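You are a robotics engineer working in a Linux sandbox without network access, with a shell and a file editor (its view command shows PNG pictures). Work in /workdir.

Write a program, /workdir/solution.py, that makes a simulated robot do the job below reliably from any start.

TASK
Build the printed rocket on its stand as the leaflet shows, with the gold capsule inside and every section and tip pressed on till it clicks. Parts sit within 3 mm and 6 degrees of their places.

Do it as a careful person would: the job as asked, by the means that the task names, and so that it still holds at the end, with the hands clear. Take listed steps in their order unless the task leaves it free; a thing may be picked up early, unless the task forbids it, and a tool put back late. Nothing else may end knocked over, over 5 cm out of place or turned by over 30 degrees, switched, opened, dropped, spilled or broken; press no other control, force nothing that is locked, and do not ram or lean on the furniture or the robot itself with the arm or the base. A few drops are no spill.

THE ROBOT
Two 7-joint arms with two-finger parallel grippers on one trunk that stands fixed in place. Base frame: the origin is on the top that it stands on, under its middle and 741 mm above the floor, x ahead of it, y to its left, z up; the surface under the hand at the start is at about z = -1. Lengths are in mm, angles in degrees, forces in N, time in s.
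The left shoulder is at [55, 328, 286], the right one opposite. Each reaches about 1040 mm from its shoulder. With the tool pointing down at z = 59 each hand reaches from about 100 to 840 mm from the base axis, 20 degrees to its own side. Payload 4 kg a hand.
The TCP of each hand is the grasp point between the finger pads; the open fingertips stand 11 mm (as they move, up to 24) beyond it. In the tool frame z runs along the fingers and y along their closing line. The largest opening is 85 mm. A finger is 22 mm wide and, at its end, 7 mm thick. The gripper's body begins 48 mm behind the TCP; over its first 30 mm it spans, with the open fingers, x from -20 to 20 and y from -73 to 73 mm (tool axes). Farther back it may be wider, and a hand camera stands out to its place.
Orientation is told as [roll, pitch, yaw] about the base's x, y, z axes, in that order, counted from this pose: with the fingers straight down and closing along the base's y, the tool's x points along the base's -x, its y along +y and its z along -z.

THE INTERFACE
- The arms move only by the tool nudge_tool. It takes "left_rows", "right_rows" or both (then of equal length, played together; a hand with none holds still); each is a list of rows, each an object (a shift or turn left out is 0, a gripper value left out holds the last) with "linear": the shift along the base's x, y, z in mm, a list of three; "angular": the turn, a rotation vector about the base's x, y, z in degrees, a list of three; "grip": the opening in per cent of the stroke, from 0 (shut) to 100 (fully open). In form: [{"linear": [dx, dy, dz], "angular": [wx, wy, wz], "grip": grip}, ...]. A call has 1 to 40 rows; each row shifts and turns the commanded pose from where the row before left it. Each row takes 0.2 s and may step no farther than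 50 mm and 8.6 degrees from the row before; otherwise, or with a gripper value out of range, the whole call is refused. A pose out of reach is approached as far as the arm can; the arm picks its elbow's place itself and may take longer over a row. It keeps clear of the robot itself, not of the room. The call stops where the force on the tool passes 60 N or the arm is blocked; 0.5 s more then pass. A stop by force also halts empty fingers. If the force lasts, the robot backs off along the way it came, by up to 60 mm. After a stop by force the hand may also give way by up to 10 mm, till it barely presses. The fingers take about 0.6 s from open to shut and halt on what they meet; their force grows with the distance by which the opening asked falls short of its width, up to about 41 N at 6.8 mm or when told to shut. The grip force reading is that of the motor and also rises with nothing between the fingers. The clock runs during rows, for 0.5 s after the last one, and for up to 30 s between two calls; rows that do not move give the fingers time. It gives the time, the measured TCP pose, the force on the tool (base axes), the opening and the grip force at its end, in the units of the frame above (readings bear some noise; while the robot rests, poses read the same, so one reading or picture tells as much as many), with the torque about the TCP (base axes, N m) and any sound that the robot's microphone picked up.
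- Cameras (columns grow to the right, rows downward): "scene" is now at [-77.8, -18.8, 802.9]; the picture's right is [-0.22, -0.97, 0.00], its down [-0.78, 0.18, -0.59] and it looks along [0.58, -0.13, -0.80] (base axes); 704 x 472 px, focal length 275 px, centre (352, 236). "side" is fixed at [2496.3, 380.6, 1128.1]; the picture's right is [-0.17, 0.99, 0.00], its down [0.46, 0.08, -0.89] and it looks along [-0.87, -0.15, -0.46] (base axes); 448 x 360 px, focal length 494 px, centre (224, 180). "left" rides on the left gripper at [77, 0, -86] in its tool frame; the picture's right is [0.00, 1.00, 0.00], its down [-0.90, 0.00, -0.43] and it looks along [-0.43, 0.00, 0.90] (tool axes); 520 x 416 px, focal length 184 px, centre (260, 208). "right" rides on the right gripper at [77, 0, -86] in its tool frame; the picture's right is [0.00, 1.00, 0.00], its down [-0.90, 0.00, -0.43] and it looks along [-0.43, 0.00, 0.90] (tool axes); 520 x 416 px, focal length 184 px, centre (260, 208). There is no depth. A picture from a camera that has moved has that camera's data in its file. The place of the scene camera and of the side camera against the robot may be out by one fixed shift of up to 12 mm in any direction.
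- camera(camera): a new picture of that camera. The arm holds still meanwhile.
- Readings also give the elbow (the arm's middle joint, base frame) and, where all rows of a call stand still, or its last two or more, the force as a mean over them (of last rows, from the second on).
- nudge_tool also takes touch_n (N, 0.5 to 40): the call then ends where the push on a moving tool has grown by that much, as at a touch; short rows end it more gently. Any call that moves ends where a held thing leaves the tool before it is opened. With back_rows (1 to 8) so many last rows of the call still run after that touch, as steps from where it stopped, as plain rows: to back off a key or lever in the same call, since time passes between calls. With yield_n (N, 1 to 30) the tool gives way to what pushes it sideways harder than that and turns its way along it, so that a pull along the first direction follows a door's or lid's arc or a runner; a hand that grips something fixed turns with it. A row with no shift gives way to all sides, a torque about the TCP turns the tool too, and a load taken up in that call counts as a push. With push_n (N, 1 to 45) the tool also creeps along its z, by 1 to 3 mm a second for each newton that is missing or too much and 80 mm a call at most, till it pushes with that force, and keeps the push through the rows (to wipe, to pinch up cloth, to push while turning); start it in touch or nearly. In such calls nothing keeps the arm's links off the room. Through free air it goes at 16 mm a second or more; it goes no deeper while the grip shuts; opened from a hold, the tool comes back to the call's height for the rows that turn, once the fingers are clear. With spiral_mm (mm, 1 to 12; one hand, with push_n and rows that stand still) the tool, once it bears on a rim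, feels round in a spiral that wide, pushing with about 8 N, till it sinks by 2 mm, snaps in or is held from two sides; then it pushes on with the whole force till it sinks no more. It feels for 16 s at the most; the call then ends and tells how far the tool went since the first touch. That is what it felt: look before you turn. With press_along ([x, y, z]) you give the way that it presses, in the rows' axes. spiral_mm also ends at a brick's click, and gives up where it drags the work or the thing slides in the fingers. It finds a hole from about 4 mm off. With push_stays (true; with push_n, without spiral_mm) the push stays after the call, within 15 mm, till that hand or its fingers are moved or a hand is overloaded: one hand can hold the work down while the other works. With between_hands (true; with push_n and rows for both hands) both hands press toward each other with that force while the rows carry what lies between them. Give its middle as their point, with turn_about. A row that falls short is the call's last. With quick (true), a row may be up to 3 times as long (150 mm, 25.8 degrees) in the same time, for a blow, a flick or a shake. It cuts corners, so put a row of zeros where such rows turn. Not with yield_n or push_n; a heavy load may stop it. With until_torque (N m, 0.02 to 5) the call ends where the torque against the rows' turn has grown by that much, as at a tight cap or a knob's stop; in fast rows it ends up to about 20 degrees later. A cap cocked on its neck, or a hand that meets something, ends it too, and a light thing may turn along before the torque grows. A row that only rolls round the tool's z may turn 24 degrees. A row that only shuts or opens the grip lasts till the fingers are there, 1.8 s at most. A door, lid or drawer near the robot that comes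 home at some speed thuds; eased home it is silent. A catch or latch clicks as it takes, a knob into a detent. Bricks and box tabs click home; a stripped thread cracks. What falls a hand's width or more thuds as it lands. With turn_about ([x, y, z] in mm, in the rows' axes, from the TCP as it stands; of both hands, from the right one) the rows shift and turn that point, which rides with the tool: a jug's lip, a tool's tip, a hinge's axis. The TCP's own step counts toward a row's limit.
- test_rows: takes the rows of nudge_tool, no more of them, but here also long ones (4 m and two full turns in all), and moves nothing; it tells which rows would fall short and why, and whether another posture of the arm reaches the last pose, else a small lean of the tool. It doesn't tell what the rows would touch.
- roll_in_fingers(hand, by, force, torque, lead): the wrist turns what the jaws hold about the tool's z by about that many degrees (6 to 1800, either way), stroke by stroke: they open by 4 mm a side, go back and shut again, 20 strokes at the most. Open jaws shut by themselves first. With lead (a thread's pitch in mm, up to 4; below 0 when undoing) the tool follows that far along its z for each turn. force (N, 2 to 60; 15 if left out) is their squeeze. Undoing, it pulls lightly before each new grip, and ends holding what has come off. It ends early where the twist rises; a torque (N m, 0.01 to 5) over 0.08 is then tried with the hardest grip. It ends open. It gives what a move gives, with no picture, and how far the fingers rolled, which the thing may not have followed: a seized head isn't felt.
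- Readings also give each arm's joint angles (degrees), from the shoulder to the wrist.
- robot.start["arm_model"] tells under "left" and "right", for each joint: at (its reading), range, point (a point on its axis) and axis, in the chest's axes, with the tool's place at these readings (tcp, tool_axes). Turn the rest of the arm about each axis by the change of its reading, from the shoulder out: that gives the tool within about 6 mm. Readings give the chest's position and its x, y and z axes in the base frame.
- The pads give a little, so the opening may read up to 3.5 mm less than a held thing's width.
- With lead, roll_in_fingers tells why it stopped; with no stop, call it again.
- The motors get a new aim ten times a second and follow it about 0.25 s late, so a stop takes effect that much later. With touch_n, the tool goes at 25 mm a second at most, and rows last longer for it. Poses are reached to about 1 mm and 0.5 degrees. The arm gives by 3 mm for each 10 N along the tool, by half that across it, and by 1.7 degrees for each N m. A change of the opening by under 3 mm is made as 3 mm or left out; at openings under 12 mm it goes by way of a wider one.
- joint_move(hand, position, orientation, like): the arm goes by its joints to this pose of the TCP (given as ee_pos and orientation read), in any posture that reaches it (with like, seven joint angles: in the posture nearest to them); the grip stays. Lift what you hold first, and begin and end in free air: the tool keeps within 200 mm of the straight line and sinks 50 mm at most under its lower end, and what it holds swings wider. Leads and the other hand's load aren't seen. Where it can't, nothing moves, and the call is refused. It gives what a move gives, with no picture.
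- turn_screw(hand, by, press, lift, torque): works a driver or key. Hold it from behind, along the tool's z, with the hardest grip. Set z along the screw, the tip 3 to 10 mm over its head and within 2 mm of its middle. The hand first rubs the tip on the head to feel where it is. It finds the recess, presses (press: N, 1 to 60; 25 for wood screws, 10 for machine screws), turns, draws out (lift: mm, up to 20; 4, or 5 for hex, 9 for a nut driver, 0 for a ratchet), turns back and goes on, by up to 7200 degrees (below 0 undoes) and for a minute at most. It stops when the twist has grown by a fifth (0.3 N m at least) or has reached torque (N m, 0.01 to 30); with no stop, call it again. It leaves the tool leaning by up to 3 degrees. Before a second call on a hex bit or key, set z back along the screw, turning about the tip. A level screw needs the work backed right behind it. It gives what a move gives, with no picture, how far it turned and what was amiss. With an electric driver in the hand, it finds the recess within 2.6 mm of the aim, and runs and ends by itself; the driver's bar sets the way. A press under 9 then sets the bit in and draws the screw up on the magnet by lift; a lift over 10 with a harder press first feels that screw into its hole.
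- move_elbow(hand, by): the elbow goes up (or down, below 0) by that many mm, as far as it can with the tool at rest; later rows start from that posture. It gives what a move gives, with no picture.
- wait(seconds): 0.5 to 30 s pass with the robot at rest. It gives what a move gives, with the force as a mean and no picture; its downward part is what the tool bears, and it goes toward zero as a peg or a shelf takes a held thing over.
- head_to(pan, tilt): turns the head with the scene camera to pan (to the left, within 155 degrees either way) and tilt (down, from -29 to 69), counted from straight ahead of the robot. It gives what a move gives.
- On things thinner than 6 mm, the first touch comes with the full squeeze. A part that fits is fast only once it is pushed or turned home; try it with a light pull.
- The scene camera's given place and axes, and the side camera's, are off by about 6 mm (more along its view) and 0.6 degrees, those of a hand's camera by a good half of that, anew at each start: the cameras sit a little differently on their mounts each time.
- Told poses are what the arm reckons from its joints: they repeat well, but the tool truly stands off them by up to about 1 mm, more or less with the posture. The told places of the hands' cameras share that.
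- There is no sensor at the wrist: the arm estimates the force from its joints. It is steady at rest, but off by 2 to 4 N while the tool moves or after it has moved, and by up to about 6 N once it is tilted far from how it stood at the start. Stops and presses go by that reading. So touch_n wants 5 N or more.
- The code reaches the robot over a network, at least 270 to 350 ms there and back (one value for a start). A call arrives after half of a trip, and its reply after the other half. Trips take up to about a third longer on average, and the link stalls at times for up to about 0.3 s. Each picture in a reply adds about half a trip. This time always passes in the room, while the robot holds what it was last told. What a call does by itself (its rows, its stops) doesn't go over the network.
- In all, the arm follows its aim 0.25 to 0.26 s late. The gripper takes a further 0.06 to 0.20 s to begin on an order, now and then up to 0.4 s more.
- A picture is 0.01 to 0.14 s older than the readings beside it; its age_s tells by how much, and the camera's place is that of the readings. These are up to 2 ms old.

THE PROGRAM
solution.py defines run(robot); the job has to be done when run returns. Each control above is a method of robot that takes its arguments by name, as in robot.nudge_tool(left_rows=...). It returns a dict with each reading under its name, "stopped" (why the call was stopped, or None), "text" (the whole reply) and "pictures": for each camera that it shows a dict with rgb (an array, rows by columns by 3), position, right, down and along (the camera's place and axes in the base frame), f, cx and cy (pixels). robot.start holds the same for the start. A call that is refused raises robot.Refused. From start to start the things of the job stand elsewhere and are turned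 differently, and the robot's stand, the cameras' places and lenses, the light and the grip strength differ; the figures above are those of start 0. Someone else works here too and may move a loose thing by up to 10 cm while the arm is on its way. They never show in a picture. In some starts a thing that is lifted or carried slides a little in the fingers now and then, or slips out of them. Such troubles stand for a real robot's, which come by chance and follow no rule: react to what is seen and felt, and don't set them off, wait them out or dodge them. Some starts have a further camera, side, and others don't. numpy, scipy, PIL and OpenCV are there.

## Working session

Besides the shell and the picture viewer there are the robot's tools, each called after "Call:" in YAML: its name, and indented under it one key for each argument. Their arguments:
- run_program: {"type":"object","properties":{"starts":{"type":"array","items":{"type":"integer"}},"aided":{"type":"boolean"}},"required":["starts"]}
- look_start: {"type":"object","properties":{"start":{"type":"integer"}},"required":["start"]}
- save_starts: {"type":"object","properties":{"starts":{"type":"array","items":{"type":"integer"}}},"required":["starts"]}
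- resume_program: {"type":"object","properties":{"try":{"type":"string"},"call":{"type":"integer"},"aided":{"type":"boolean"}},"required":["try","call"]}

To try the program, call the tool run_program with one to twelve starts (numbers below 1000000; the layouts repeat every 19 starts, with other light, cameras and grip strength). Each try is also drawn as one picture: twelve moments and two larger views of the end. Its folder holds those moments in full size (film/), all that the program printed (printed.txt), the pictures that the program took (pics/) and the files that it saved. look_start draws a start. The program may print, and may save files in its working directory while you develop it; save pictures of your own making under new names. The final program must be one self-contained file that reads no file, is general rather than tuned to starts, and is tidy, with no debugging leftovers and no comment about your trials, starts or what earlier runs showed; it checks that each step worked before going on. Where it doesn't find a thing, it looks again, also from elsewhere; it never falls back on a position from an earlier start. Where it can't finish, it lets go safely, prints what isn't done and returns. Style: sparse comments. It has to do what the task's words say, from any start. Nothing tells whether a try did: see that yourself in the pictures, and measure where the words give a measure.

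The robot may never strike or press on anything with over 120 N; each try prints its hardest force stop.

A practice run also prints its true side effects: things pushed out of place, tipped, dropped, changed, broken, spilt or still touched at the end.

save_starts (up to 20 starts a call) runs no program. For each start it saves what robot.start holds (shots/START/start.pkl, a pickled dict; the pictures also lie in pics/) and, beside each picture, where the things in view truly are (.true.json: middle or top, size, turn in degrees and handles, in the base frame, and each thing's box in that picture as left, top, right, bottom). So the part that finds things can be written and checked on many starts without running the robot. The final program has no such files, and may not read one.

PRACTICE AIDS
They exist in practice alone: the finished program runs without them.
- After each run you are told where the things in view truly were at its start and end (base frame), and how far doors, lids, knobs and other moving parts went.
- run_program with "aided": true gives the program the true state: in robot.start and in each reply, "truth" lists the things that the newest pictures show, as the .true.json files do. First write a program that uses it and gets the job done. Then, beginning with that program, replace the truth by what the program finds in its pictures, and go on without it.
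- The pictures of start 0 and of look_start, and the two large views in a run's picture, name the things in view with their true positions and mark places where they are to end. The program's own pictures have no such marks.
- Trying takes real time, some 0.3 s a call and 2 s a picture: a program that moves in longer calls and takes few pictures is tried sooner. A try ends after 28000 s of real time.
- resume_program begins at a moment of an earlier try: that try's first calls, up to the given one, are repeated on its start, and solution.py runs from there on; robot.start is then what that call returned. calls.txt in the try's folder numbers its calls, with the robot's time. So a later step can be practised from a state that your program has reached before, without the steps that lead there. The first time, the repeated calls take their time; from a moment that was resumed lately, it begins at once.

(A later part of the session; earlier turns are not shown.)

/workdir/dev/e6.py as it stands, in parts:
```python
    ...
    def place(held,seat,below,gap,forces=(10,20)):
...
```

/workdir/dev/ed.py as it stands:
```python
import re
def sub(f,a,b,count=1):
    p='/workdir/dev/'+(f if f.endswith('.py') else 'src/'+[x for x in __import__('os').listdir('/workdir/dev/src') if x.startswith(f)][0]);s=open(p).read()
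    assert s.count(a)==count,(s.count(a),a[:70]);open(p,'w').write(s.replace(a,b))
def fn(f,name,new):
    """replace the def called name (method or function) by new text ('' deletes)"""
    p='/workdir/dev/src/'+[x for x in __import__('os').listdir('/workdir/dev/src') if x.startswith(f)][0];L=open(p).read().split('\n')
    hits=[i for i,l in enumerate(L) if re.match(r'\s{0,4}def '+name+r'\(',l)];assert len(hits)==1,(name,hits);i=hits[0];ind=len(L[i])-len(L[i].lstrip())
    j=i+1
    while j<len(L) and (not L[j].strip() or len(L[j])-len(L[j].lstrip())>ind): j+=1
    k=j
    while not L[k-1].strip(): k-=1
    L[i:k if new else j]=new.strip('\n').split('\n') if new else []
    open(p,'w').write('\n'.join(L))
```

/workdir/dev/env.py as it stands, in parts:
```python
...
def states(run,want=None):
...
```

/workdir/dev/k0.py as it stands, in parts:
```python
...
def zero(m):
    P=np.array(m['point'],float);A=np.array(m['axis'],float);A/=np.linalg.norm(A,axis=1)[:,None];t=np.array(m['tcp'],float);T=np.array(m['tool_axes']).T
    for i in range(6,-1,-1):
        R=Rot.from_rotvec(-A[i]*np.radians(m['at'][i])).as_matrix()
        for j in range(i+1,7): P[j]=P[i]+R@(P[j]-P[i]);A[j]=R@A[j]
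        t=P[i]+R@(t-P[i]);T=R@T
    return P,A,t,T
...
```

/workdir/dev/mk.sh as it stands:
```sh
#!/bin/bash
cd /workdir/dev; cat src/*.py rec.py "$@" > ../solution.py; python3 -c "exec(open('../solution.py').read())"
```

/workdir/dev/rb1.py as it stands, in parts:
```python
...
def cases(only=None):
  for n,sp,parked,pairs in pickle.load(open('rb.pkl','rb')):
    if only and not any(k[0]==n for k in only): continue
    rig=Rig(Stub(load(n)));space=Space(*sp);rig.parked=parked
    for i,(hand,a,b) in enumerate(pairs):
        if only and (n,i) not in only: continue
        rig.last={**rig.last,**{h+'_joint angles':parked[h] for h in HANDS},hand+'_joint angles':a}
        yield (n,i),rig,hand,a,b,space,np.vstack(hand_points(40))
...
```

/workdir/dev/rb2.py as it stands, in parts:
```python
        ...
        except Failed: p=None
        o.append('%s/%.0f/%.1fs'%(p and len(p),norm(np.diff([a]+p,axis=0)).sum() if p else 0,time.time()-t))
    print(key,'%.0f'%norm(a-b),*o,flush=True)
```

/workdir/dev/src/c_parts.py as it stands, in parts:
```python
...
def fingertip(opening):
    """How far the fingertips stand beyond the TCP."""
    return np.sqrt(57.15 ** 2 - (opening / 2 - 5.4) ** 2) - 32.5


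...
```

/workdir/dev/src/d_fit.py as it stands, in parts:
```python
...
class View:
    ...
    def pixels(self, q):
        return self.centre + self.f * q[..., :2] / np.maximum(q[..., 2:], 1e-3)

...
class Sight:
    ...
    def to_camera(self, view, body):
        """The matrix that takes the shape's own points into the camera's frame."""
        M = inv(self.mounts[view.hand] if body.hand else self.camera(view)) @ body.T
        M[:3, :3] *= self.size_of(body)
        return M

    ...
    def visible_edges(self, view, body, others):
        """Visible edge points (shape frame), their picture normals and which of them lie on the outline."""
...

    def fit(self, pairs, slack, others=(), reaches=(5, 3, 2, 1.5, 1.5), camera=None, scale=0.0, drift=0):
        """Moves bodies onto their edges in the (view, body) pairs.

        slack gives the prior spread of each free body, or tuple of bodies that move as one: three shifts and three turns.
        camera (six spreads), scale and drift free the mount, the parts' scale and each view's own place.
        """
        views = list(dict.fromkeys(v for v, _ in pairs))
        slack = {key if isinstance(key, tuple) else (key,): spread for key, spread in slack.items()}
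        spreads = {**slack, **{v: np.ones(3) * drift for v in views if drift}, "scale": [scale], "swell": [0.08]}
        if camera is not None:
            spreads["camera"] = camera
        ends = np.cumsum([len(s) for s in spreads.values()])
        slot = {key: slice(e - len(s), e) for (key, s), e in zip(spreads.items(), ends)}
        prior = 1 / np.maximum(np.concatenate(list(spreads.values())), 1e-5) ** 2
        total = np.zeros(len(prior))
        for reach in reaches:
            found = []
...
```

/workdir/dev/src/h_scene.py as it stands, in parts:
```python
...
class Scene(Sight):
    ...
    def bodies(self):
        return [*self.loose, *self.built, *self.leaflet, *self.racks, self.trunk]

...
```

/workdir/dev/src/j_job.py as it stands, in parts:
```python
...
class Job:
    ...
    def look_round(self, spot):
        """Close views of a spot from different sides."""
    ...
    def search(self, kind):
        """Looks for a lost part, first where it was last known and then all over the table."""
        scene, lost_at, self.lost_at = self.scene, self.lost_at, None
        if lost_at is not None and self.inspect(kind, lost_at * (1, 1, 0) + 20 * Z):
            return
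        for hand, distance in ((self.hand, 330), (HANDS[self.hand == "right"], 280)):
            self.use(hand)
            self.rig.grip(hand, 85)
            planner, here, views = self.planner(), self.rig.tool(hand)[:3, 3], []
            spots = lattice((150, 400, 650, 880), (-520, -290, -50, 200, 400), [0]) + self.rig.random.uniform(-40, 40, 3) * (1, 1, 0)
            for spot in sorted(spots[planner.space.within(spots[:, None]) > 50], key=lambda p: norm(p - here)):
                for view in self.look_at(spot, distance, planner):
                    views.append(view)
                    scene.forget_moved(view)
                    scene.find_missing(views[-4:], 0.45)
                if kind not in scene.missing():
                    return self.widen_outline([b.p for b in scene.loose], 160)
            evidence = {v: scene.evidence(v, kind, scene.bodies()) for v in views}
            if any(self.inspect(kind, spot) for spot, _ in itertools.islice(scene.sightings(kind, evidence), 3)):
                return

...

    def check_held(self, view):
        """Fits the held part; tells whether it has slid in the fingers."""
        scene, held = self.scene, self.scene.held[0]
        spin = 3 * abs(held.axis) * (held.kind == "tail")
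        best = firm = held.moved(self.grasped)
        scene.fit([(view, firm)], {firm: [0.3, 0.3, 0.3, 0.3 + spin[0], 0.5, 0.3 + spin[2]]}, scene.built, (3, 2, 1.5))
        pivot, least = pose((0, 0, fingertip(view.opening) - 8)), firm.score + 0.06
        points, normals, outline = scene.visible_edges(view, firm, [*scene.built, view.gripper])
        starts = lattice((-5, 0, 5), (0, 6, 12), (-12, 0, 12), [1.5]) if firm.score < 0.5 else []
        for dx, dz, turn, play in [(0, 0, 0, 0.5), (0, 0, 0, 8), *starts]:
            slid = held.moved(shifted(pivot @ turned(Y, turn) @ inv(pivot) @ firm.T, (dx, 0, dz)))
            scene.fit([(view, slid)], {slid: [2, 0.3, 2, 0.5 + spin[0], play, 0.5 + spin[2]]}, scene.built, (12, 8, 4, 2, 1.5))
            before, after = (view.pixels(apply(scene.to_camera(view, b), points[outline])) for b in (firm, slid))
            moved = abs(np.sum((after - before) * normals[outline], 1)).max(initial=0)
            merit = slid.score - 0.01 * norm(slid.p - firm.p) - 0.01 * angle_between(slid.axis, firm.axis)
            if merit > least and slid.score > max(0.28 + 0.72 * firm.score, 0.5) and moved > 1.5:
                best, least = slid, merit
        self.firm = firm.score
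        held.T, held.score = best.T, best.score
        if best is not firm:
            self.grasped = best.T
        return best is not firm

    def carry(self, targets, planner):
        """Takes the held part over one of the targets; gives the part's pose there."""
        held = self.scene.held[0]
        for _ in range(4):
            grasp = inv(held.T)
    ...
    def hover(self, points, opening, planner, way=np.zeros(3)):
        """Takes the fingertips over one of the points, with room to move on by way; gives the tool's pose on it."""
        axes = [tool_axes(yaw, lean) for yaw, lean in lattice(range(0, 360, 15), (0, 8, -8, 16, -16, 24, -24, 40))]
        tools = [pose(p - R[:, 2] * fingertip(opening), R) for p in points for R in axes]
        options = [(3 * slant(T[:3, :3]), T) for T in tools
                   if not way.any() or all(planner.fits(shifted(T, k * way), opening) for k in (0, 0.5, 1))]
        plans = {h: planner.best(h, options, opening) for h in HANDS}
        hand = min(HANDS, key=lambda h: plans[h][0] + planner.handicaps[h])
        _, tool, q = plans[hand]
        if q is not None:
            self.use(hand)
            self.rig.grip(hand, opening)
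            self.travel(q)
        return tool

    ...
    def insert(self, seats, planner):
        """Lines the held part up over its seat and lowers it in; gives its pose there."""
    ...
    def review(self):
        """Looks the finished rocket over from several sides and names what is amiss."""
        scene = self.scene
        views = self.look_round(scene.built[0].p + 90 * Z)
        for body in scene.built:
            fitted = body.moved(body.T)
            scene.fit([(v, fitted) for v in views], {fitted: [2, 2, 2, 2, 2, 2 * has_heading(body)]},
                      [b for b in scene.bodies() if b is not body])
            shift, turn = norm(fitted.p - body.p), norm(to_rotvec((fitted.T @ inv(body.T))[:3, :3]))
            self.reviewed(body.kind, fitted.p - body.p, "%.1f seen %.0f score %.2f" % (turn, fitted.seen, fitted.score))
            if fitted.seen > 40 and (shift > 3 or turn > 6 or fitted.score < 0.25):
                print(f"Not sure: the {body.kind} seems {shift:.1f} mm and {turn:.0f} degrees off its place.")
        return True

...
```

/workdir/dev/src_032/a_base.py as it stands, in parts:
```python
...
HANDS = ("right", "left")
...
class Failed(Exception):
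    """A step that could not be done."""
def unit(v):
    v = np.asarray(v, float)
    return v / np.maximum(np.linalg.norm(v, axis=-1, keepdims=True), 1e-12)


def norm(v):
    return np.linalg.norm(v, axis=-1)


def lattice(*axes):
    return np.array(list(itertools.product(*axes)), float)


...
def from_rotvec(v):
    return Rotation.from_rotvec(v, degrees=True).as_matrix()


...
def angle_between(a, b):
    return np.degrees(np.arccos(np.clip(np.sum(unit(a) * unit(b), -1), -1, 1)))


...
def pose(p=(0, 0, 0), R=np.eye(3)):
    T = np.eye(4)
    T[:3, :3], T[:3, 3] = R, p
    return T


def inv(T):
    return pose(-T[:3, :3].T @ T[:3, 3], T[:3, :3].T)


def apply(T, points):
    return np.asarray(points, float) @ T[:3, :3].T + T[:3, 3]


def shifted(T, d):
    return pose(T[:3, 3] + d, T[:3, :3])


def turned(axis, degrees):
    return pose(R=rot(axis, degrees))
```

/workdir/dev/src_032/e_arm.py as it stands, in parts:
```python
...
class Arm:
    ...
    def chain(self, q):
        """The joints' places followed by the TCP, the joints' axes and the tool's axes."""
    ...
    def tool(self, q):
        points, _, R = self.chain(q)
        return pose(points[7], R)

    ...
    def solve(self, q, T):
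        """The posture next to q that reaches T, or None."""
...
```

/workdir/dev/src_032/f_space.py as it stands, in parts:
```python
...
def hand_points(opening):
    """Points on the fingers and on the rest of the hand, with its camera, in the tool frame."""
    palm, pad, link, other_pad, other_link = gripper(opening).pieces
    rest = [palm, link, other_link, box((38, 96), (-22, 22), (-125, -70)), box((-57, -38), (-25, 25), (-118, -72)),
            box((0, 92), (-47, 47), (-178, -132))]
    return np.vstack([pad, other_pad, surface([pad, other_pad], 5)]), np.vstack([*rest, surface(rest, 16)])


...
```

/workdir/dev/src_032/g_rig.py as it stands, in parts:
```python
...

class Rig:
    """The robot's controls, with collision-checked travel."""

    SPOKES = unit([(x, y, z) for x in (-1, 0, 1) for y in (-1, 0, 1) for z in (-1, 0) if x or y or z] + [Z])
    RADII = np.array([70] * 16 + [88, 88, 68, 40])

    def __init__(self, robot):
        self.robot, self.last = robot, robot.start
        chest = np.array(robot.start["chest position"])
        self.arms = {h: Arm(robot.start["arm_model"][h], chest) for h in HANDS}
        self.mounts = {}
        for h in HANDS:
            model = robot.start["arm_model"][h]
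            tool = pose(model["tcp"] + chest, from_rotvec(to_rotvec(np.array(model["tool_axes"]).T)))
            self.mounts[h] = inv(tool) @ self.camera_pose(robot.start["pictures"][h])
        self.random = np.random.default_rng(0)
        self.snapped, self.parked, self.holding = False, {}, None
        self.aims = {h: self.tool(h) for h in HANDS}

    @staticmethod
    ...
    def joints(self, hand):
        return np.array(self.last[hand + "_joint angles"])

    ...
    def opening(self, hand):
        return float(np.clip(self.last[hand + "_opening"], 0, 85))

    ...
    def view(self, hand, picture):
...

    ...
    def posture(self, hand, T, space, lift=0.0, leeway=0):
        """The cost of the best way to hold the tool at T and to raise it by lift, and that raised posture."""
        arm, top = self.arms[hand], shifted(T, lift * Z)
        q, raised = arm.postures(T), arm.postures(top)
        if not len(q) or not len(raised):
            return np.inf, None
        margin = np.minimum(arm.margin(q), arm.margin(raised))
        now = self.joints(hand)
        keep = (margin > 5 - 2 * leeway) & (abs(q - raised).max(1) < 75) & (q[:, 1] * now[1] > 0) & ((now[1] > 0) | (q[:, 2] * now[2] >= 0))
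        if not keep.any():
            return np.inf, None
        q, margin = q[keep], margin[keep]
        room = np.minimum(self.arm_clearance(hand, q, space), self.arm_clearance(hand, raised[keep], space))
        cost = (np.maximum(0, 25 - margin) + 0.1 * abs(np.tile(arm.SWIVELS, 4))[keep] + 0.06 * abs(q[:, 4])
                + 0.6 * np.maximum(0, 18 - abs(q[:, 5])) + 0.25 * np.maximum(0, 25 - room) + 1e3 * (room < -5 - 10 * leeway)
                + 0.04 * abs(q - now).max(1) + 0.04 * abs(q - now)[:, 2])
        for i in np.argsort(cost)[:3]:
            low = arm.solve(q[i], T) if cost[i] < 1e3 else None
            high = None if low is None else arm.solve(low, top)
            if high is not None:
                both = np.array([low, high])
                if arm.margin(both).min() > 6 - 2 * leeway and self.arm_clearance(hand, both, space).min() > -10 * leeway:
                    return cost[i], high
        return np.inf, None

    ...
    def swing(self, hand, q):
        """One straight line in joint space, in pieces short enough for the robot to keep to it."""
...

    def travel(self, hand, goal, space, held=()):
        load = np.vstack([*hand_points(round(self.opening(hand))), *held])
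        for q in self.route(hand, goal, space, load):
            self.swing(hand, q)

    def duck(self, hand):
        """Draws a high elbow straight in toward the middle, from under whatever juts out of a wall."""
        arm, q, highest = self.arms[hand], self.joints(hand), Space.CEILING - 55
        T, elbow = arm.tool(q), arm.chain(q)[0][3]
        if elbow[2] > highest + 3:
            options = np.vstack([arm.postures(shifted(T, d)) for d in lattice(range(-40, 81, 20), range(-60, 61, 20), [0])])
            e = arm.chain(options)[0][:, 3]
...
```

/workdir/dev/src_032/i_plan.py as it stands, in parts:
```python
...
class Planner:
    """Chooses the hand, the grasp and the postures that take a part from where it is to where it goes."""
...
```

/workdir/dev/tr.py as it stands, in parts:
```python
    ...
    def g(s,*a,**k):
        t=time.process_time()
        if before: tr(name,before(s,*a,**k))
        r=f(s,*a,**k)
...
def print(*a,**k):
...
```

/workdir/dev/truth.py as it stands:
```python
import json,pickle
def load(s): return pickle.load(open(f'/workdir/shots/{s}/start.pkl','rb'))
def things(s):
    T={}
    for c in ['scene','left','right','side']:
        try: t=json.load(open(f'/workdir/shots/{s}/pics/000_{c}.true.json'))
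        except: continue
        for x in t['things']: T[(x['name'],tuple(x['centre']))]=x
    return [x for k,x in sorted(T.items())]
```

```bash
cd /workdir/dev && export OMP_NUM_THREADS=1; sed -i 's/\[(0, 0, 0, 0.5), (0, 0, 0, 8), \*starts\]/[(0, 0, 0, 1), (0, 0, 0, 8), *starts]/; s/(-12, 0, 12), \[1.5\])/(-12, 0, 12), [2])/; s/{slid: \[2, 0.3, 2, 0.5/{slid: [2.5, 0.3, 2.5, 0.5/' src/j_job.py; cat > hv2.py <<'E'
# re-runs check_held along the logged carries
exec(open('env.py').read())
import sys
class J: pass
for run in sorted(glob.glob(f'/workdir/runs/{sys.argv[1]}*')):
    run=run.split('/')[-1];j=None
    for n,S,v in states(run):
        if not S.held: j=None;continue
        old=S.held[0].T
        if j is None: j=J();j.grasped=j.old=old
        j.scene=S;g=j.grasped;r=Job.check_held(j,v);h=S.held[0];t=v.truth['things'] if isinstance(v.truth,dict) else v.truth
        def err(T):
            m=apply(v.tool@T,h.shape.middle*S.scale)+v.drift;x=min(t,key=lambda x:norm(m-x['centre']));return '%s %.0f'%(m-x['centre'],angle_between(v.tool[:3,:3]@T[:3,2],Z)-x['tilt'])
        if r or norm((old-j.old)[:3,3])>1.5: print(run,n,h.kind,r,'%.2f/%.2f'%(h.score,j.firm),'before',err(g),'old',err(old),'new',err(h.T))
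        j.old=old
E
(python3 hv2.py 032 > o1.txt & python3 hv2.py 033 > o2.txt; wait); cat o1.txt o2.txt
```

```text
033_start13 311 tip True 0.85/0.49 before [-0.2 -2.1  0.5] -6 old [ 1.4  2.6 -0.7] -5 new [ 1.2  2.  -0.7] -6
033_start13 497 nose True 0.71/0.56 before [ 1.3 -2.6  1.1] -2 old [ 1.2 -2.5  1.2] -2 new [-1.   1.5 -1. ] -1
033_start13 499 nose False 0.71/0.71 before [-0.8  1.8 -0.7] -1 old [-1.   2.1 -0.9] -1 new [-0.9  1.8 -0.8] -1
033_start8 339 band True 0.72/0.25 before [-1.3 -1.   3.7] -3 old [-0.2 -0.3 -0.1] -1 new [-0.2 -0.2  0.1] -1
033_start8 450 nose True 0.76/0.07 before [  8.6 -26.9   2.6] -11 old [ 1.  -1.4 -0. ] -0 new [ 1.7 -3.5 -0.7] -4
033_start9 190 booster True 0.68/0.53 before [-0.2  1.4  2.1] -2 old [0.9 0.8 1.8] -0 new [0.9 0.8 1. ] -1
```

```bash
cd /workdir/dev && export OMP_NUM_THREADS=1; python3 - <<'E'
s=open('hv2.py').read()
s=s.replace("if not S.held: j=None;continue","if not S.held: j=None;prev=S;continue")
s=s.replace("if j is None: j=J();j.grasped=j.old=old","""if j is None:
            j=J();b=min(prev.loose,key=lambda b:norm(b.p-apply(v.tool,old[:3,3])));g=inv(v.tool)@b.T;ax=unit(g[:3,2]*(1,0,1));c=np.cross(old[:3,2],ax)
            j.grasped=j.old=pose(g[:3,3]*(1,0,1),from_rotvec(c*57.3)@old[:3,:3])""")
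open('hv2.py','w').write(s)
E
(python3 hv2.py 032 > o1.txt & python3 hv2.py 033 > o2.txt; wait); cat o1.txt o2.txt
```

```text
032_start0 337 tip True 0.70/0.49 before [ 1.2 -1.7  0.3] -0 old [ 4.7 -3.4  1.6] -11 new [-3.3  1.1 -1.3] 1
032_start6 514 nose True 0.78/0.49 before [0.8 0.6 1.1] 0 old [ 0.4  0.2 -0.7] -1 new [ 0.4  0.2 -0.7] -0
032_start7 473 nose True 0.51/0.10 before [ 1.1 -0.7  3. ] -21 old [ 0.3  0.7 -0.5] -3 new [ 0.1  1.  -2.4] -9
033_start13 56 fin False 0.75/0.75 before [ 0.9 -1.1  0.9] 0 old [-0.3 -0.4 -0.3] 0 new [ 0.9 -1.1  0.7] 0
033_start13 123 fin False 0.71/0.71 before [ 1.6 -0.6  1. ] 0 old [ 0.1  0.3 -0.5] 0 new [ 1.7 -0.7  0.8] 0
033_start13 259 tip False 0.47/0.47 before [0.2 0.2 0.8] 0 old [ -3.1   6.1 -12.4] 12 new [0.2 0.2 0.8] 0
033_start13 307 tip False 0.50/0.50 before [ 0.  -1.2  1. ] 0 old [-0.4 -0.6 -2.3] -5 new [ 0.1 -1.2  0.9] -0
033_start13 311 tip False 0.72/0.72 before [ 0.5  1.1 -0.2] -1 old [ 1.4  2.6 -0.7] -5 new [ 0.7  1.  -0.1] -1
033_start13 493 nose True 0.65/0.49 before [-0.2  0.6  1.3] 0 old [ 0.1 -1.5 -2.8] -2 new [ 0.2 -1.5 -3.2] -2
033_start13 499 nose False 0.64/0.64 before [ 1.7 -2.7  1.3] -2 old [-1.   2.1 -0.9] -1 new [ 1.6 -2.5  1.8] -1
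033_start8 339 band True 0.73/0.24 before [-1.2 -1.1  3.7] -3 old [-0.2 -0.3 -0.1] -1 new [-0.1 -0.2  0.3] -1
033_start8 450 nose True 0.65/0.08 before [  8.7 -26.9   2.3] -10 old [ 1.  -1.4 -0. ] -0 new [  4.9 -13.9  -4. ] -7
033_start8 453 nose True 0.88/0.42 before [-12.4   2.   -6.6] 6 old [-0.4 -0.8 -0.4] 0 new [-1.9 -0.5 -1.5] 3
033_start9 190 booster True 0.69/0.49 before [-0.2  1.3  2. ] -2 old [0.9 0.8 1.8] -0 new [0.8 0.8 1.3] -0
```

```bash
cd /workdir/dev && export OMP_NUM_THREADS=1; python3 - <<'E'
import sys;sys.path.insert(0,'/workdir/dev')
from ed import *
sub('d_','camera=None, scale=0.0, drift=0):','camera=None, scale=0.0, drift=0, swell=0.08):')
sub('d_','"swell": [0.08]','"swell": [swell]')
sub('d_',"""camera (six spreads), scale and drift free the mount, the parts' scale and each view's own place.""","""camera (six spreads), scale, drift and swell free the mount, the parts' scale, each view's place and the outlines' width.""")
fn('j_','check_held','''
    def check_held(self, view):
        """Fits the held part; tells whether it has slid in the fingers."""
        scene, held = self.scene, self.scene.held[0]

        def fitted(T, slide, turn, reaches=(12, 8, 4, 2, 1.5)):
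            body, spin = held.moved(T), 0.3 + 3 * abs(held.axis) * (held.kind == "tail")
            scene.fit([(view, body)], {body: [slide, 0.3, slide, spin[0], turn, spin[2]]}, scene.built, reaches, swell=0.5)
            return body

        best = firm = fitted(self.grasped, 0.3, 0.5, (3, 2, 1.5))
        pivot, least = pose((0, 0, fingertip(view.opening) - 8)), firm.score + 0.06
        points, normals, outline = scene.visible_edges(view, firm, [*scene.built, view.gripper])
        starts = lattice((-6, 0, 6), (0, 6, 12), (-12, 0, 12), [4], [8]) if firm.score < 0.45 else []
        for dx, dz, turn, *slack in [(0, 0, 0, 1, 1), (0, 0, 0, 3, 8), *starts]:
            slid = fitted(shifted(pivot @ turned(Y, turn) @ inv(pivot) @ firm.T, (dx, 0, dz)), *slack)
            before, after = (view.pixels(apply(scene.to_camera(view, b), points[outline])) for b in (firm, slid))
            moved = abs(np.sum((after - before) * normals[outline], 1)).max(initial=0)
            merit = slid.score - 0.01 * norm(slid.p - firm.p) - 0.006 * angle_between(slid.axis, firm.axis)
            if merit > least and slid.score > max(0.28 + 0.72 * firm.score, 0.5) and moved > 1.5:
                best, least = slid, merit
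        self.firm = firm.score
        held.T, held.score = best.T, best.score
        if best is not firm:
            self.grasped = best.T
        return best is not firm
''')
E
(python3 hv2.py 032 > o1.txt; python3 hv.py >> o1.txt) & python3 hv2.py 033 > o2.txt; wait; cat o1.txt o2.txt
```

```text
032_start0 337 tip False 0.70/0.70 before [ 1.2 -1.7  0.3] -0 old [ 4.7 -3.4  1.6] -11 new [ 1.3 -1.6  0. ] 0
032_start6 514 nose False 0.74/0.74 before [0.8 0.6 1.1] 0 old [ 0.4  0.2 -0.7] -1 new [1.1 0.2 0.7] 0
032_start7 473 nose True 0.61/0.16 before [ 1.1 -0.7  3. ] -21 old [ 0.3  0.7 -0.5] -3 new [ 0.2  0.9 -4.1] -2
032_start0 337 tip [0.0, 0.71, 0.71, 0.83, 0.2, 1.0, 0.13, 0.75, 4.21, 0.1]
032_start0 341 tip [0.0, 0.92, 0.92, 0.63, 0.12, 1.0, 0.06, 0.95, 2.63, 0.02]
033_start13 259 tip [0.0, 0.47, 0.47, 0.36, 0.3, 0.0, 0.45, 0.45, 2.97, 0.43]
033_start13 263 tip [0.0, 0.72, 0.72, 0.69, 0.23, 1.0, 0.07, 0.75, 1.59, 0.2]
108 [0.0, 0.76, 0.76, 1.24, 0.82, 0.74, 0.34, 0.77, 2.3, 1.29] [0.0, 0.91, 0.91, 2.33, 1.78, 1.0, 0.76, 0.9, 3.81, 3.39]
033_start13 56 fin False 0.76/0.76 before [ 0.9 -1.1  0.9] 0 old [-0.3 -0.4 -0.3] 0 new [ 0.9 -1.1  0.8] 0
033_start13 123 fin False 0.73/0.73 before [ 1.6 -0.6  1. ] 0 old [ 0.1  0.3 -0.5] 0 new [ 1.7 -0.6  0.8] 0
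033_start13 259 tip False 0.49/0.49 before [0.2 0.2 0.8] 0 old [ -3.1   6.1 -12.4] 12 new [0.2 0.2 0.8] 0
033_start13 307 tip False 0.57/0.57 before [ 0.  -1.2  1. ] 0 old [-0.4 -0.6 -2.3] -5 new [ 0.2 -1.2  0.9] 0
033_start13 311 tip False 0.74/0.74 before [ 0.5  1.1 -0.2] -1 old [ 1.4  2.6 -0.7] -5 new [ 0.7  1.  -0.1] -1
033_start13 493 nose False 0.60/0.60 before [-0.2  0.6  1.3] 0 old [ 0.1 -1.5 -2.8] -2 new [-0.3  0.5  1.4] -0
033_start13 499 nose False 0.70/0.70 before [-0.6  1.4 -0.5] 0 old [-1.   2.1 -0.9] -1 new [-0.8  1.6 -0.3] -0
033_start8 339 band True 0.73/0.35 before [-1.2 -1.1  3.7] -3 old [-0.2 -0.3 -0.1] -1 new [ 0.  -0.1  1.4] -0
033_start8 450 nose True 0.85/0.08 before [  8.7 -26.9   2.3] -10 old [ 1.  -1.4 -0. ] -0 new [ 1.8 -4.   0. ] 0
033_start9 190 booster True 0.67/0.49 before [-0.2  1.3  2. ] -2 old [0.9 0.8 1.8] -0 new [0.8 0.7 1. ] -0
```

```bash
cd /workdir/dev && export OMP_NUM_THREADS=1; python3 - <<'E'
import sys;sys.path.insert(0,'/workdir/dev')
from ed import *
sub('j_','def fitted(T, slide, turn, reaches=(12, 8, 4, 2, 1.5)):','def fitted(T, slide, turn, reaches=(12, 8, 4, 2, 1.5), swell=0.1):')
sub('j_','reaches, swell=0.5)','reaches, swell=swell)')
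sub('j_','fitted(self.grasped, 0.3, 0.5, (3, 2, 1.5))','fitted(self.grasped, 0.3, 0.5, (3, 2, 1.5), 0.2)')
E
(python3 hv2.py 032 > o1.txt; python3 hv.py >> o1.txt) & python3 hv2.py 033 > o2.txt; wait; cat o1.txt o2.txt | grep -v False
```

```text
032_start7 473 nose True 0.62/0.11 before [ 1.1 -0.7  3. ] -21 old [ 0.3  0.7 -0.5] -3 new [ 0.4  0.5 -1.5] -1
032_start0 337 tip [0.0, 0.67, 0.67, 0.81, 0.16, 1.0, 0.13, 0.73, 1.93, 0.05]
032_start0 341 tip [0.0, 0.87, 0.87, 0.56, 0.09, 1.0, 0.06, 0.96, 1.74, 0.49]
033_start13 259 tip [0.0, 0.46, 0.46, 0.34, 0.32, 0.0, 0.4, 0.4, 2.98, 0.41]
033_start13 263 tip [0.0, 0.71, 0.71, 0.68, 0.25, 1.0, 0.07, 0.75, 1.2, 0.07]
108 [0.0, 0.76, 0.76, 1.24, 0.82, 0.81, 0.3, 0.77, 1.91, 1.39] [0.0, 0.91, 0.91, 2.32, 1.8, 1.0, 0.71, 0.91, 3.39, 3.7]
033_start8 339 band True 0.73/0.30 before [-1.2 -1.1  3.7] -3 old [-0.2 -0.3 -0.1] -1 new [-0.2 -0.3  0.3] -1
033_start8 450 nose True 0.84/0.08 before [  8.7 -26.9   2.3] -10 old [ 1.  -1.4 -0. ] -0 new [ 1.  -1.4 -0. ] -0
033_start9 190 booster True 0.68/0.50 before [-0.2  1.3  2. ] -2 old [0.9 0.8 1.8] -0 new [0.8 0.8 1.2] -1
```

```bash
cd /workdir/dev && export OMP_NUM_THREADS=1; python3 - <<'E'
import sys;sys.path.insert(0,'/workdir/dev')
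from ed import *
fn('g_','route','')
sub('g_','''class Rig:
''','''class Router:
    """Finds straight lines in joint space from start to goal along which clearance(postures) stays above zero."""

    def __init__(self, arm, start, goal, clearance, random):
        self.arm, self.start, self.goal, self.clearance, self.random = arm, start, goal, clearance, random
        self.nodes, self.checked = [start, goal], {}
        self.least = np.minimum(clearance(np.array(self.nodes)) - 2, 0)

    def clear(self, q):
        nearness = np.clip(1 - norm(q[:, None] - self.nodes[:2]) / 90, 0, 1)
        return (self.clearance(q) >= (self.least * nearness).min(1)).all()

    @staticmethod
    def steps(a, b):
        return np.linspace(a, b, int(norm(a - b) / 3) + 2)

    def free(self, i, j):
        if (i, j) not in self.checked:
            q = self.steps(self.nodes[i], self.nodes[j])
            self.checked[i, j] = self.checked[j, i] = self.clear(q[::5]) and self.clear(q)
        return self.checked[i, j]

    def raised(self, spread):
        """Postures near the direct line with the tool lifted and drawn toward the middle of the table."""
        for t, rise, pull in itertools.product((0, 0.3, 0.5, 0.7, 1), (0, 40, 80, 150), (0, 0.25)):
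            q = self.random.normal(self.start + t * (self.goal - self.start), spread)
            T = self.arm.tool(q)
            q = self.arm.solve(q, shifted(T, (1 + spread / 30) * (rise * Z + pull * (350 * X - T[:3, 3]) * (1, 1, 0))))
            if q is not None and min(norm(self.nodes - q)) > 1 and self.clear(q[None]):
                yield q

    def grow(self, tree, toward):
        branch = tree[norm([b[-1] for b in tree] - toward).argmin()]
        q = self.steps(branch[-1], toward)
        for part in np.array_split(q[1:], len(q) // 8 + 1):
            if not self.clear(part):
                return False
            branch = [*branch, part[-1]]
            tree.append(branch)
        return True

    def explored(self):
        """Postures along a way on which two random trees, grown from its ends, have met."""
        trees = [[self.start]], [[self.goal]]
        for t, spread in self.random.uniform((0, 10), (1, 80), (1200, 2)):
            a, b = sorted(trees, key=len)
            count = len(a)
            self.grow(a, self.random.normal(self.start + t * (self.goal - self.start), spread))
            if len(a) > count and self.grow(b, a[-1][-1]):
                yield from a[-1][1:] + b[-1][1:-1]
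                return

    def find(self):
        for more in ((), *map(self.raised, (0, 5, 10, 20)), self.explored(), self.explored()):
            self.nodes.extend(more)
            cost = norm(np.array(self.nodes)[:, None] - self.nodes) + 25
            for _ in range(1500):
                for edge in (e for e in self.checked if not self.checked[e]):
                    cost[edge] = np.inf
                before = dijkstra(cost, indices=1, return_predecessors=True)[1]
                if before[0] < 0:
                    break
                path = [0]
                while path[-1] != 1:
                    path.append(before[path[-1]])
                if all(self.free(i, j) for i, j in zip(path, path[1:])):
                    return [self.nodes[i] for i in path[1:]]
        return None


class Rig:
''')
fn('g_','travel','''
    def travel(self, hand, goal, space, held=()):
        load = np.vstack([*hand_points(round(self.opening(hand))), *held])
        clearance = functools.partial(self.clearance, hand, space=space, load=load)
        route = Router(self.arms[hand], self.joints(hand), goal, clearance, self.random).find()
        if not route:
            self.dead_ends[hand].append(goal)
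            raise Failed(f"no free way for the {hand} arm")
        for q in route:
            self.swing(hand, q)
''')
sub('g_','''        self.aims = {h: self.tool(h) for h in HANDS}
''','''        self.aims, self.dead_ends = {h: self.tool(h) for h in HANDS}, {h: [] for h in HANDS}
''')
sub('g_','''        keep = (margin > 5 - 2 * leeway) & (abs(q - raised).max(1) < 75) & (q[:, 1] * now[1] > 0) & ((now[1] > 0) | (q[:, 2] * now[2] >= 0))
''','''        keep = (margin > 5 - 2 * leeway) & (abs(q - raised).max(1) < 75)
        keep &= (q[:, 1] * now[1] > 0) & ((now[1] > 0) | (q[:, 2] * now[2] >= 0))
        for end in self.dead_ends[hand]:
            keep &= abs(raised - end).max(1) > 30
''')
fn('j_','planner','''
    def hands(self):
        """The hands to work with: not one that has found no way out of its corner."""
        return [h for h in HANDS if h == "right" or h in self.calibrated or len(self.rig.dead_ends[h]) < 2]

    def planner(self, without=None):
        handicaps = {h: 8 * (h != self.hand) + 8 * (h == "left") + 8 * (h not in self.calibrated) for h in self.hands()}
        return Planner(self.rig, self.space(without), self.scene.scale, handicaps, 40 * bool(without))
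''')
sub('j_','''        plans = {h: planner.best(h, options, opening) for h in HANDS}
        hand = min(HANDS, key''','''        plans = {h: planner.best(h, options, opening) for h in planner.handicaps}
        hand = min(plans, key''')
sub('j_','''((self.hand, 330), (HANDS[self.hand == "right"], 280))''','''((self.hand, 330), (self.hands()[-(self.hand == "right")], 280))''')
E
cat > dbg.py <<'E'
E
cat > rb3.py <<'E'
__name__='x';exec(open('d2.py').read());real=cases;exec(open('rb1.py').read())
for key,rig,hand,a,b,space,ld in itertools.chain(real(),cases()):
    t=time.time();p=Router(rig.arms[hand],a,b,functools.partial(rig.clearance,hand,space=space,load=ld),rig.random).find();t=time.time()-t
    if not p or t>.7: print(key,'%.0f'%norm(a-b),'%s/%.0f/%.1fs'%(p and len(p),norm(np.diff([a]+p,axis=0)).sum() if p else 0,t),flush=True)
E
(timeout 500 python3 rb3.py > o1.txt 2>&1 & timeout 500 python3 t3.py 0 9 3 11 > o2.txt 2>&1; wait); cat o1.txt o2.txt
```

```text
033_start12 109 3/130/1.1s
033_start12 234 4/294/2.0s
033_start12 98 2/143/0.7s
033_start9 228 None/0/4.6s
(0, 12) 304 4/313/1.3s
(2, 12) 318 3/333/0.9s
(3, 12) 225 None/0/4.5s
(3, 13) 233 None/0/4.2s
(9, 12) 244 None/0/4.4s
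(9, 13) 276 None/0/4.5s
The rocket is built.
9 tip:59/55[ 4. 25.](152) tip:56/60[-1. 26.](198) 16 clock 573 cpu 21
The rocket is built.
3 boo:38/38(89) tip:54/60[ 6. 26.](165) tip:56/60[-1. 26.](177) nos:43/60(193) 15 clock 555 cpu 17
The rocket is built.
11 tip:54/60[ 6. 26.](159) tip:54/60[ 6. 26.](155) 15 clock 551 cpu 18
```

```bash
cd /workdir/dev && export OMP_NUM_THREADS=1; python3 - <<'E'
import sys;sys.path.insert(0,'/workdir/dev')
from ed import *
sub('j_','''        views = self.look_round(scene.built[0].p + 90 * Z)
''','''        views = self.look_round(scene.built[0].p + 90 * Z)
        scene.fit([(v, b) for v in views for b in scene.built], {}, scene.bodies(), drift=1.5)
''')
E
./mk.sh tr.py
```

```text
(no output)
```

Call:
run_program:
  starts: [9,14,15,16,17,18]
  aided: true

```text
start 9: the program ran to its end; ended at 1058 s after 567 calls; force stops 0; side effects: none; picture: runs/034_start9/film.png
truly, at the start (base frame, mm): rocket stand middle [457.0, -4.0, 13.0], turned -83.0 degrees; tail section middle [283.0, -237.0, 23.0], turned -12.0 degrees; fin middle [352.0, -57.0, 20.0], turned 31.0 degrees; fin middle [334.0, -27.0, 20.0], turned 31.0 degrees; fin middle [315.0, 4.0, 20.0], turned 31.0 degrees; fin middle [297.0, 35.0, 20.0], turned 31.0 degrees; capsule middle [654.0, 33.0, 6.0], turned 79.0 degrees; booster middle [453.0, 151.0, 28.0], turned 1.0 degrees; booster middle [842.0, 19.0, 28.0], turned -177.0 degrees; collar middle [394.0, 128.0, 5.0], turned -157.0 degrees; tank section middle [589.0, 62.0, 16.0], turned 142.0 degrees; band middle [667.0, -95.0, 5.0], turned -111.0 degrees; cabin section middle [780.0, 67.0, 11.0], turned -165.0 degrees; nose cone middle [745.0, -6.0, 14.0], turned -68.0 degrees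; booster tip middle [518.0, 131.0, 4.0], turned 27.0 degrees; booster tip middle [314.0, -122.0, 4.0], turned 167.0 degrees
truly, at the end (base frame, mm): rocket stand middle [458.0, -3.0, 13.0], turned -83.0 degrees; tail section middle [458.0, -3.0, 44.0], turned -83.0 degrees; fin middle [494.0, 1.0, 43.0], turned 7.0 degrees; fin middle [453.0, 33.0, 43.0], turned 97.0 degrees; fin middle [422.0, -7.0, 43.0], turned -173.0 degrees; fin middle [462.0, -39.0, 43.0], turned -83.0 degrees; booster middle [488.0, -27.0, 50.0], turned -82.0 degrees; booster middle [428.0, 20.0, 50.0], turned 127.0 degrees; collar middle [458.0, -3.0, 76.0], turned -179.0 degrees; tank section middle [458.0, -3.0, 100.0], turned 134.0 degrees; band middle [458.0, -3.0, 124.0], turned -120.0 degrees; cabin section middle [458.0, -3.0, 143.0], turned -113.0 degrees; nose cone middle [458.0, -3.0, 180.0], turned 67.0 degrees; booster tip middle [428.0, 20.0, 90.0], turned 151.0 degrees; booster tip middle [488.0, -27.0, 90.0], turned -57.0 degrees; leaflet middle [483.0, 315.0, 134.0], turned 14.0 degrees
The rocket is built.

start 14: the program ran to its end; ended at 1071 s after 547 calls; force stops 0; side effects: none; picture: runs/034_start14/film.png
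truly, at the start (base frame, mm): rocket stand middle [370.0, -250.0, 14.0], turned 45.0 degrees; tail section middle [125.0, -85.0, 24.0], turned 173.0 degrees; fin middle [217.0, -104.0, 21.0], turned -11.0 degrees; fin middle [224.0, -65.0, 21.0], turned -11.0 degrees; fin middle [232.0, -27.0, 21.0], turned -11.0 degrees; fin middle [239.0, 12.0, 21.0], turned -11.0 degrees; capsule middle [600.0, -194.0, 7.0], turned 105.0 degrees; booster middle [724.0, -105.0, 30.0], turned -16.0 degrees; booster middle [561.0, 22.0, 30.0], turned -125.0 degrees; collar middle [505.0, -244.0, 6.0], turned -38.0 degrees; tank section middle [622.0, -306.0, 17.0], turned 39.0 degrees; band middle [413.0, 26.0, 6.0], turned -79.0 degrees; cabin section middle [643.0, -1.0, 12.0], turned -143.0 degrees; nose cone middle [498.0, -83.0, 16.0], turned -105.0 degrees; booster tip middle [307.0, 35.0, 5.0], turned 97.0 degrees; booster tip middle [82.0, -151.0, 5.0], turned 155.0 degrees
truly, at the end (base frame, mm): rocket stand middle [371.0, -250.0, 14.0], turned 45.0 degrees; tail section middle [371.0, -250.0, 46.0], turned 134.0 degrees; fin middle [397.0, -225.0, 44.0], turned 44.0 degrees; fin middle [396.0, -277.0, 44.0], turned -46.0 degrees; fin middle [345.0, -275.0, 44.0], turned -136.0 degrees; fin middle [346.0, -224.0, 44.0], turned 134.0 degrees; booster middle [371.0, -212.0, 51.0], turned -93.0 degrees; booster middle [370.0, -288.0, 51.0], turned -81.0 degrees; collar middle [371.0, -250.0, 77.0], turned -10.0 degrees; tank section middle [371.0, -250.0, 102.0], turned -7.0 degrees; band middle [371.0, -250.0, 126.0], turned -140.0 degrees; cabin section middle [371.0, -250.0, 146.0], turned -127.0 degrees; nose cone middle [371.0, -250.0, 183.0], turned -136.0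 degrees; booster tip middle [371.0, -212.0, 92.0], turned 46.0 degrees; booster tip middle [370.0, -288.0, 92.0], turned -80.0 degrees; leaflet middle [547.0, 204.0, 127.0], turned 4.0 degrees
The rocket is built.

start 15: the program ran to its end; ended at 1008 s after 510 calls; force stops 0; side effects: none; picture: runs/034_start15/film.png
truly, at the start (base frame, mm): rocket stand middle [244.0, 84.0, 13.0], turned -116.0 degrees; tail section middle [443.0, 204.0, 23.0], turned -166.0 degrees; fin middle [298.0, 297.0, 20.0], turned -96.0 degrees; fin middle [334.0, 293.0, 20.0], turned -96.0 degrees; fin middle [371.0, 290.0, 20.0], turned -96.0 degrees; fin middle [408.0, 286.0, 20.0], turned -96.0 degrees; capsule middle [344.0, -119.0, 5.0], turned 10.0 degrees; booster middle [429.0, -171.0, 29.0], turned -48.0 degrees; booster middle [203.0, -130.0, 29.0], turned -148.0 degrees; collar middle [289.0, 214.0, 4.0], turned -174.0 degrees; tank section middle [131.0, -169.0, 16.0], turned -22.0 degrees; band middle [124.0, -57.0, 4.0], turned 43.0 degrees; cabin section middle [358.0, -218.0, 10.0], turned 136.0 degrees; nose cone middle [378.0, 22.0, 14.0], turned -128.0 degrees; booster tip middle [185.0, 392.0, 2.0], turned -16.0 degrees; booster tip middle [405.0, 393.0, 2.0], turned 69.0 degrees
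truly, at the end (base frame, mm): rocket stand middle [244.0, 83.0, 13.0], turned -116.0 degrees; tail section middle [244.0, 83.0, 47.0], turned -116.0 degrees; fin middle [261.0, 118.0, 45.0], turned 64.0 degrees; fin middle [209.0, 100.0, 45.0], turned 154.0 degrees; fin middle [279.0, 66.0, 45.0], turned -26.0 degrees; fin middle [227.0, 48.0, 45.0], turned -116.0 degrees; capsule middle [244.0, 84.0, 176.0], turned -17.0 degrees; booster middle [257.0, 45.0, 52.0], turned 76.0 degrees; booster middle [231.0, 122.0, 52.0], turned -68.0 degrees; collar middle [244.0, 83.0, 80.0], turned 160.0 degrees; tank section middle [244.0, 83.0, 107.0], turned -92.0 degrees; band middle [244.0, 83.0, 133.0], turned 62.0 degrees; cabin section middle [244.0, 83.0, 154.0], turned 80.0 degrees; nose cone middle [244.0, 83.0, 193.0], turned -71.0 degrees; booster tip middle [257.0, 45.0, 96.0], turned -21.0 degrees; booster tip middle [231.0, 122.0, 97.0], turned 75.0 degrees
The rocket is built.

start 16: the program ran to its end; ended at 1386 s after 667 calls; force stops 0; side effects: none; picture: runs/034_start16/film.png
truly, at the start (base frame, mm): rocket stand middle [252.0, -253.0, 9.0], turned -108.0 degrees; tail section middle [319.0, -43.0, 19.0], turned -11.0 degrees; fin middle [226.0, 55.0, 16.0], turned -66.0 degrees; fin middle [263.0, 71.0, 16.0], turned -66.0 degrees; fin middle [300.0, 88.0, 16.0], turned -66.0 degrees; fin middle [338.0, 104.0, 16.0], turned -66.0 degrees; capsule middle [235.0, -56.0, 2.0], turned 99.0 degrees; booster middle [451.0, -357.0, 25.0], turned 155.0 degrees; booster middle [331.0, -499.0, 25.0], turned -1.0 degrees; collar middle [375.0, 198.0, 1.0], turned -8.0 degrees; tank section middle [383.0, -282.0, 12.0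], turned 179.0 degrees; band middle [341.0, -396.0, 1.0], turned -44.0 degrees; cabin section middle [434.0, -178.0, 7.0], turned 7.0 degrees; nose cone middle [151.0, -380.0, 11.0], turned -28.0 degrees; booster tip middle [433.0, 131.0, 0.0], turned 8.0 degrees; booster tip middle [385.0, -63.0, 0.0], turned 163.0 degrees
truly, at the end (base frame, mm): rocket stand middle [252.0, -254.0, 9.0], turned -108.0 degrees; tail section middle [252.0, -253.0, 41.0], turned -18.0 degrees; fin middle [286.0, -265.0, 39.0], turned -18.0 degrees; fin middle [240.0, -288.0, 39.0], turned -108.0 degrees; fin middle [263.0, -219.0, 39.0], turned 72.0 degrees; fin middle [217.0, -242.0, 39.0], turned 162.0 degrees; capsule middle [252.0, -253.0, 162.0], turned 65.0 degrees; booster middle [235.0, -220.0, 46.0], turned -104.0 degrees; booster middle [269.0, -288.0, 46.0], turned -65.0 degrees; collar middle [252.0, -253.0, 72.0], turned -6.0 degrees; tank section middle [252.0, -253.0, 97.0], turned 130.0 degrees; band middle [252.0, -253.0, 121.0], turned -18.0 degrees; cabin section middle [252.0, -253.0, 141.0], turned 6.0 degrees; nose cone middle [252.0, -253.0, 178.0], turned -100.0 degrees; booster tip middle [269.0, -288.0, 87.0], turned -31.0 degrees; fin holder middle [281.0, 80.0, -2.0], turned -66.0 degrees
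The rocket is built.

start 17: the program ran to its end; ended at 1308 s after 659 calls; force stops 0; side effects: none; picture: runs/034_start17/film.png
truly, at the start (base frame, mm): rocket stand middle [461.0, -160.0, 17.0], turned 108.0 degrees; tail section middle [538.0, -23.0, 26.0], turned 58.0 degrees; fin middle [325.0, -33.0, 23.0], turned 2.0 degrees; fin middle [324.0, 7.0, 23.0], turned 2.0 degrees; fin middle [322.0, 47.0, 23.0], turned 2.0 degrees; fin middle [320.0, 88.0, 23.0], turned 2.0 degrees; capsule middle [612.0, 94.0, 11.0], turned 19.0 degrees; booster middle [674.0, -130.0, 31.0], turned -38.0 degrees; booster middle [616.0, -125.0, 31.0], turned -76.0 degrees; collar middle [666.0, 26.0, 9.0], turned 163.0 degrees; tank section middle [488.0, 96.0, 20.0], turned -133.0 degrees; band middle [852.0, -62.0, 9.0], turned -78.0 degrees; cabin section middle [775.0, 96.0, 15.0], turned 28.0 degrees; nose cone middle [929.0, -43.0, 18.0], turned 69.0 degrees; booster tip middle [441.0, -39.0, 8.0], turned 111.0 degrees; booster tip middle [252.0, 21.0, 8.0], turned -26.0 degrees
truly, at the end (base frame, mm): rocket stand middle [461.0, -160.0, 17.0], turned 108.0 degrees; tail section middle [461.0, -160.0, 47.0], turned 18.0 degrees; fin middle [429.0, -171.0, 45.0], turned -162.0 degrees; fin middle [472.0, -193.0, 45.0], turned -72.0 degrees; fin middle [450.0, -128.0, 45.0], turned 108.0 degrees; fin middle [494.0, -150.0, 45.0], turned 18.0 degrees; booster middle [430.0, -145.0, 52.0], turned -50.0 degrees; booster middle [493.0, -177.0, 52.0], turned -117.0 degrees; collar middle [461.0, -160.0, 76.0], turned 121.0 degrees; tank section middle [461.0, -160.0, 99.0], turned -130.0 degrees; band middle [461.0, -160.0, 122.0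], turned 30.0 degrees; cabin section middle [461.0, -160.0, 140.0], turned 122.0 degrees; nose cone middle [461.0, -160.0, 174.0], turned -167.0 degrees; booster tip middle [493.0, -177.0, 90.0], turned -74.0 degrees; booster tip middle [430.0, -145.0, 90.0], turned 97.0 degrees; leaflet middle [563.0, 292.0, 132.0], turned 4.0 degrees
The rocket is built.

start 18: the program ran to its end; ended at 942 s after 494 calls; force stops 0; side effects: none; picture: runs/034_start18/film.png
truly, at the start (base frame, mm): rocket stand middle [534.0, -17.0, 13.0], turned 93.0 degrees; tail section middle [521.0, -252.0, 23.0], turned 13.0 degrees; fin middle [243.0, -110.0, 19.0], turned -22.0 degrees; fin middle [257.0, -77.0, 19.0], turned -22.0 degrees; fin middle [271.0, -43.0, 19.0], turned -22.0 degrees; fin middle [285.0, -10.0, 19.0], turned -22.0 degrees; capsule middle [662.0, -132.0, 5.0], turned 105.0 degrees; booster middle [710.0, -291.0, 28.0], turned -114.0 degrees; booster middle [559.0, -160.0, 28.0], turned 81.0 degrees; collar middle [409.0, -129.0, 4.0], turned 136.0 degrees; tank section middle [818.0, -66.0, 16.0], turned -162.0 degrees; band middle [640.0, -216.0, 4.0], turned -94.0 degrees; cabin section middle [659.0, -44.0, 10.0], turned 21.0 degrees; nose cone middle [405.0, -37.0, 14.0], turned 161.0 degrees; booster tip middle [361.0, -250.0, 3.0], turned 28.0 degrees; booster tip middle [317.0, 55.0, 3.0], turned -135.0 degrees
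truly, at the end (base frame, mm): rocket stand middle [535.0, -16.0, 13.0], turned 93.0 degrees; tail section middle [535.0, -16.0, 45.0], turned 3.0 degrees; fin middle [536.0, -54.0, 44.0], turned -87.0 degrees; fin middle [532.0, 22.0, 44.0], turned 93.0 degrees; fin middle [497.0, -17.0, 44.0], turned -177.0 degrees; fin middle [572.0, -14.0, 44.0], turned 3.0 degrees; capsule middle [535.0, -16.0, 171.0], turned 108.0 degrees; booster middle [505.0, 11.0, 51.0], turned -112.0 degrees; booster middle [564.0, -42.0, 51.0], turned 55.0 degrees; collar middle [535.0, -16.0, 78.0], turned 169.0 degrees; tank section middle [535.0, -16.0, 104.0], turned 155.0 degrees; band middle [535.0, -16.0, 129.0], turned -92.0 degrees; cabin section middle [535.0, -16.0, 149.0], turned 9.0 degrees; nose cone middle [535.0, -16.0, 188.0], turned -164.0 degrees; booster tip middle [564.0, -42.0, 93.0], turned -84.0 degrees; booster tip middle [505.0, 11.0, 93.0], turned -151.0 degrees
The rocket is built.
```

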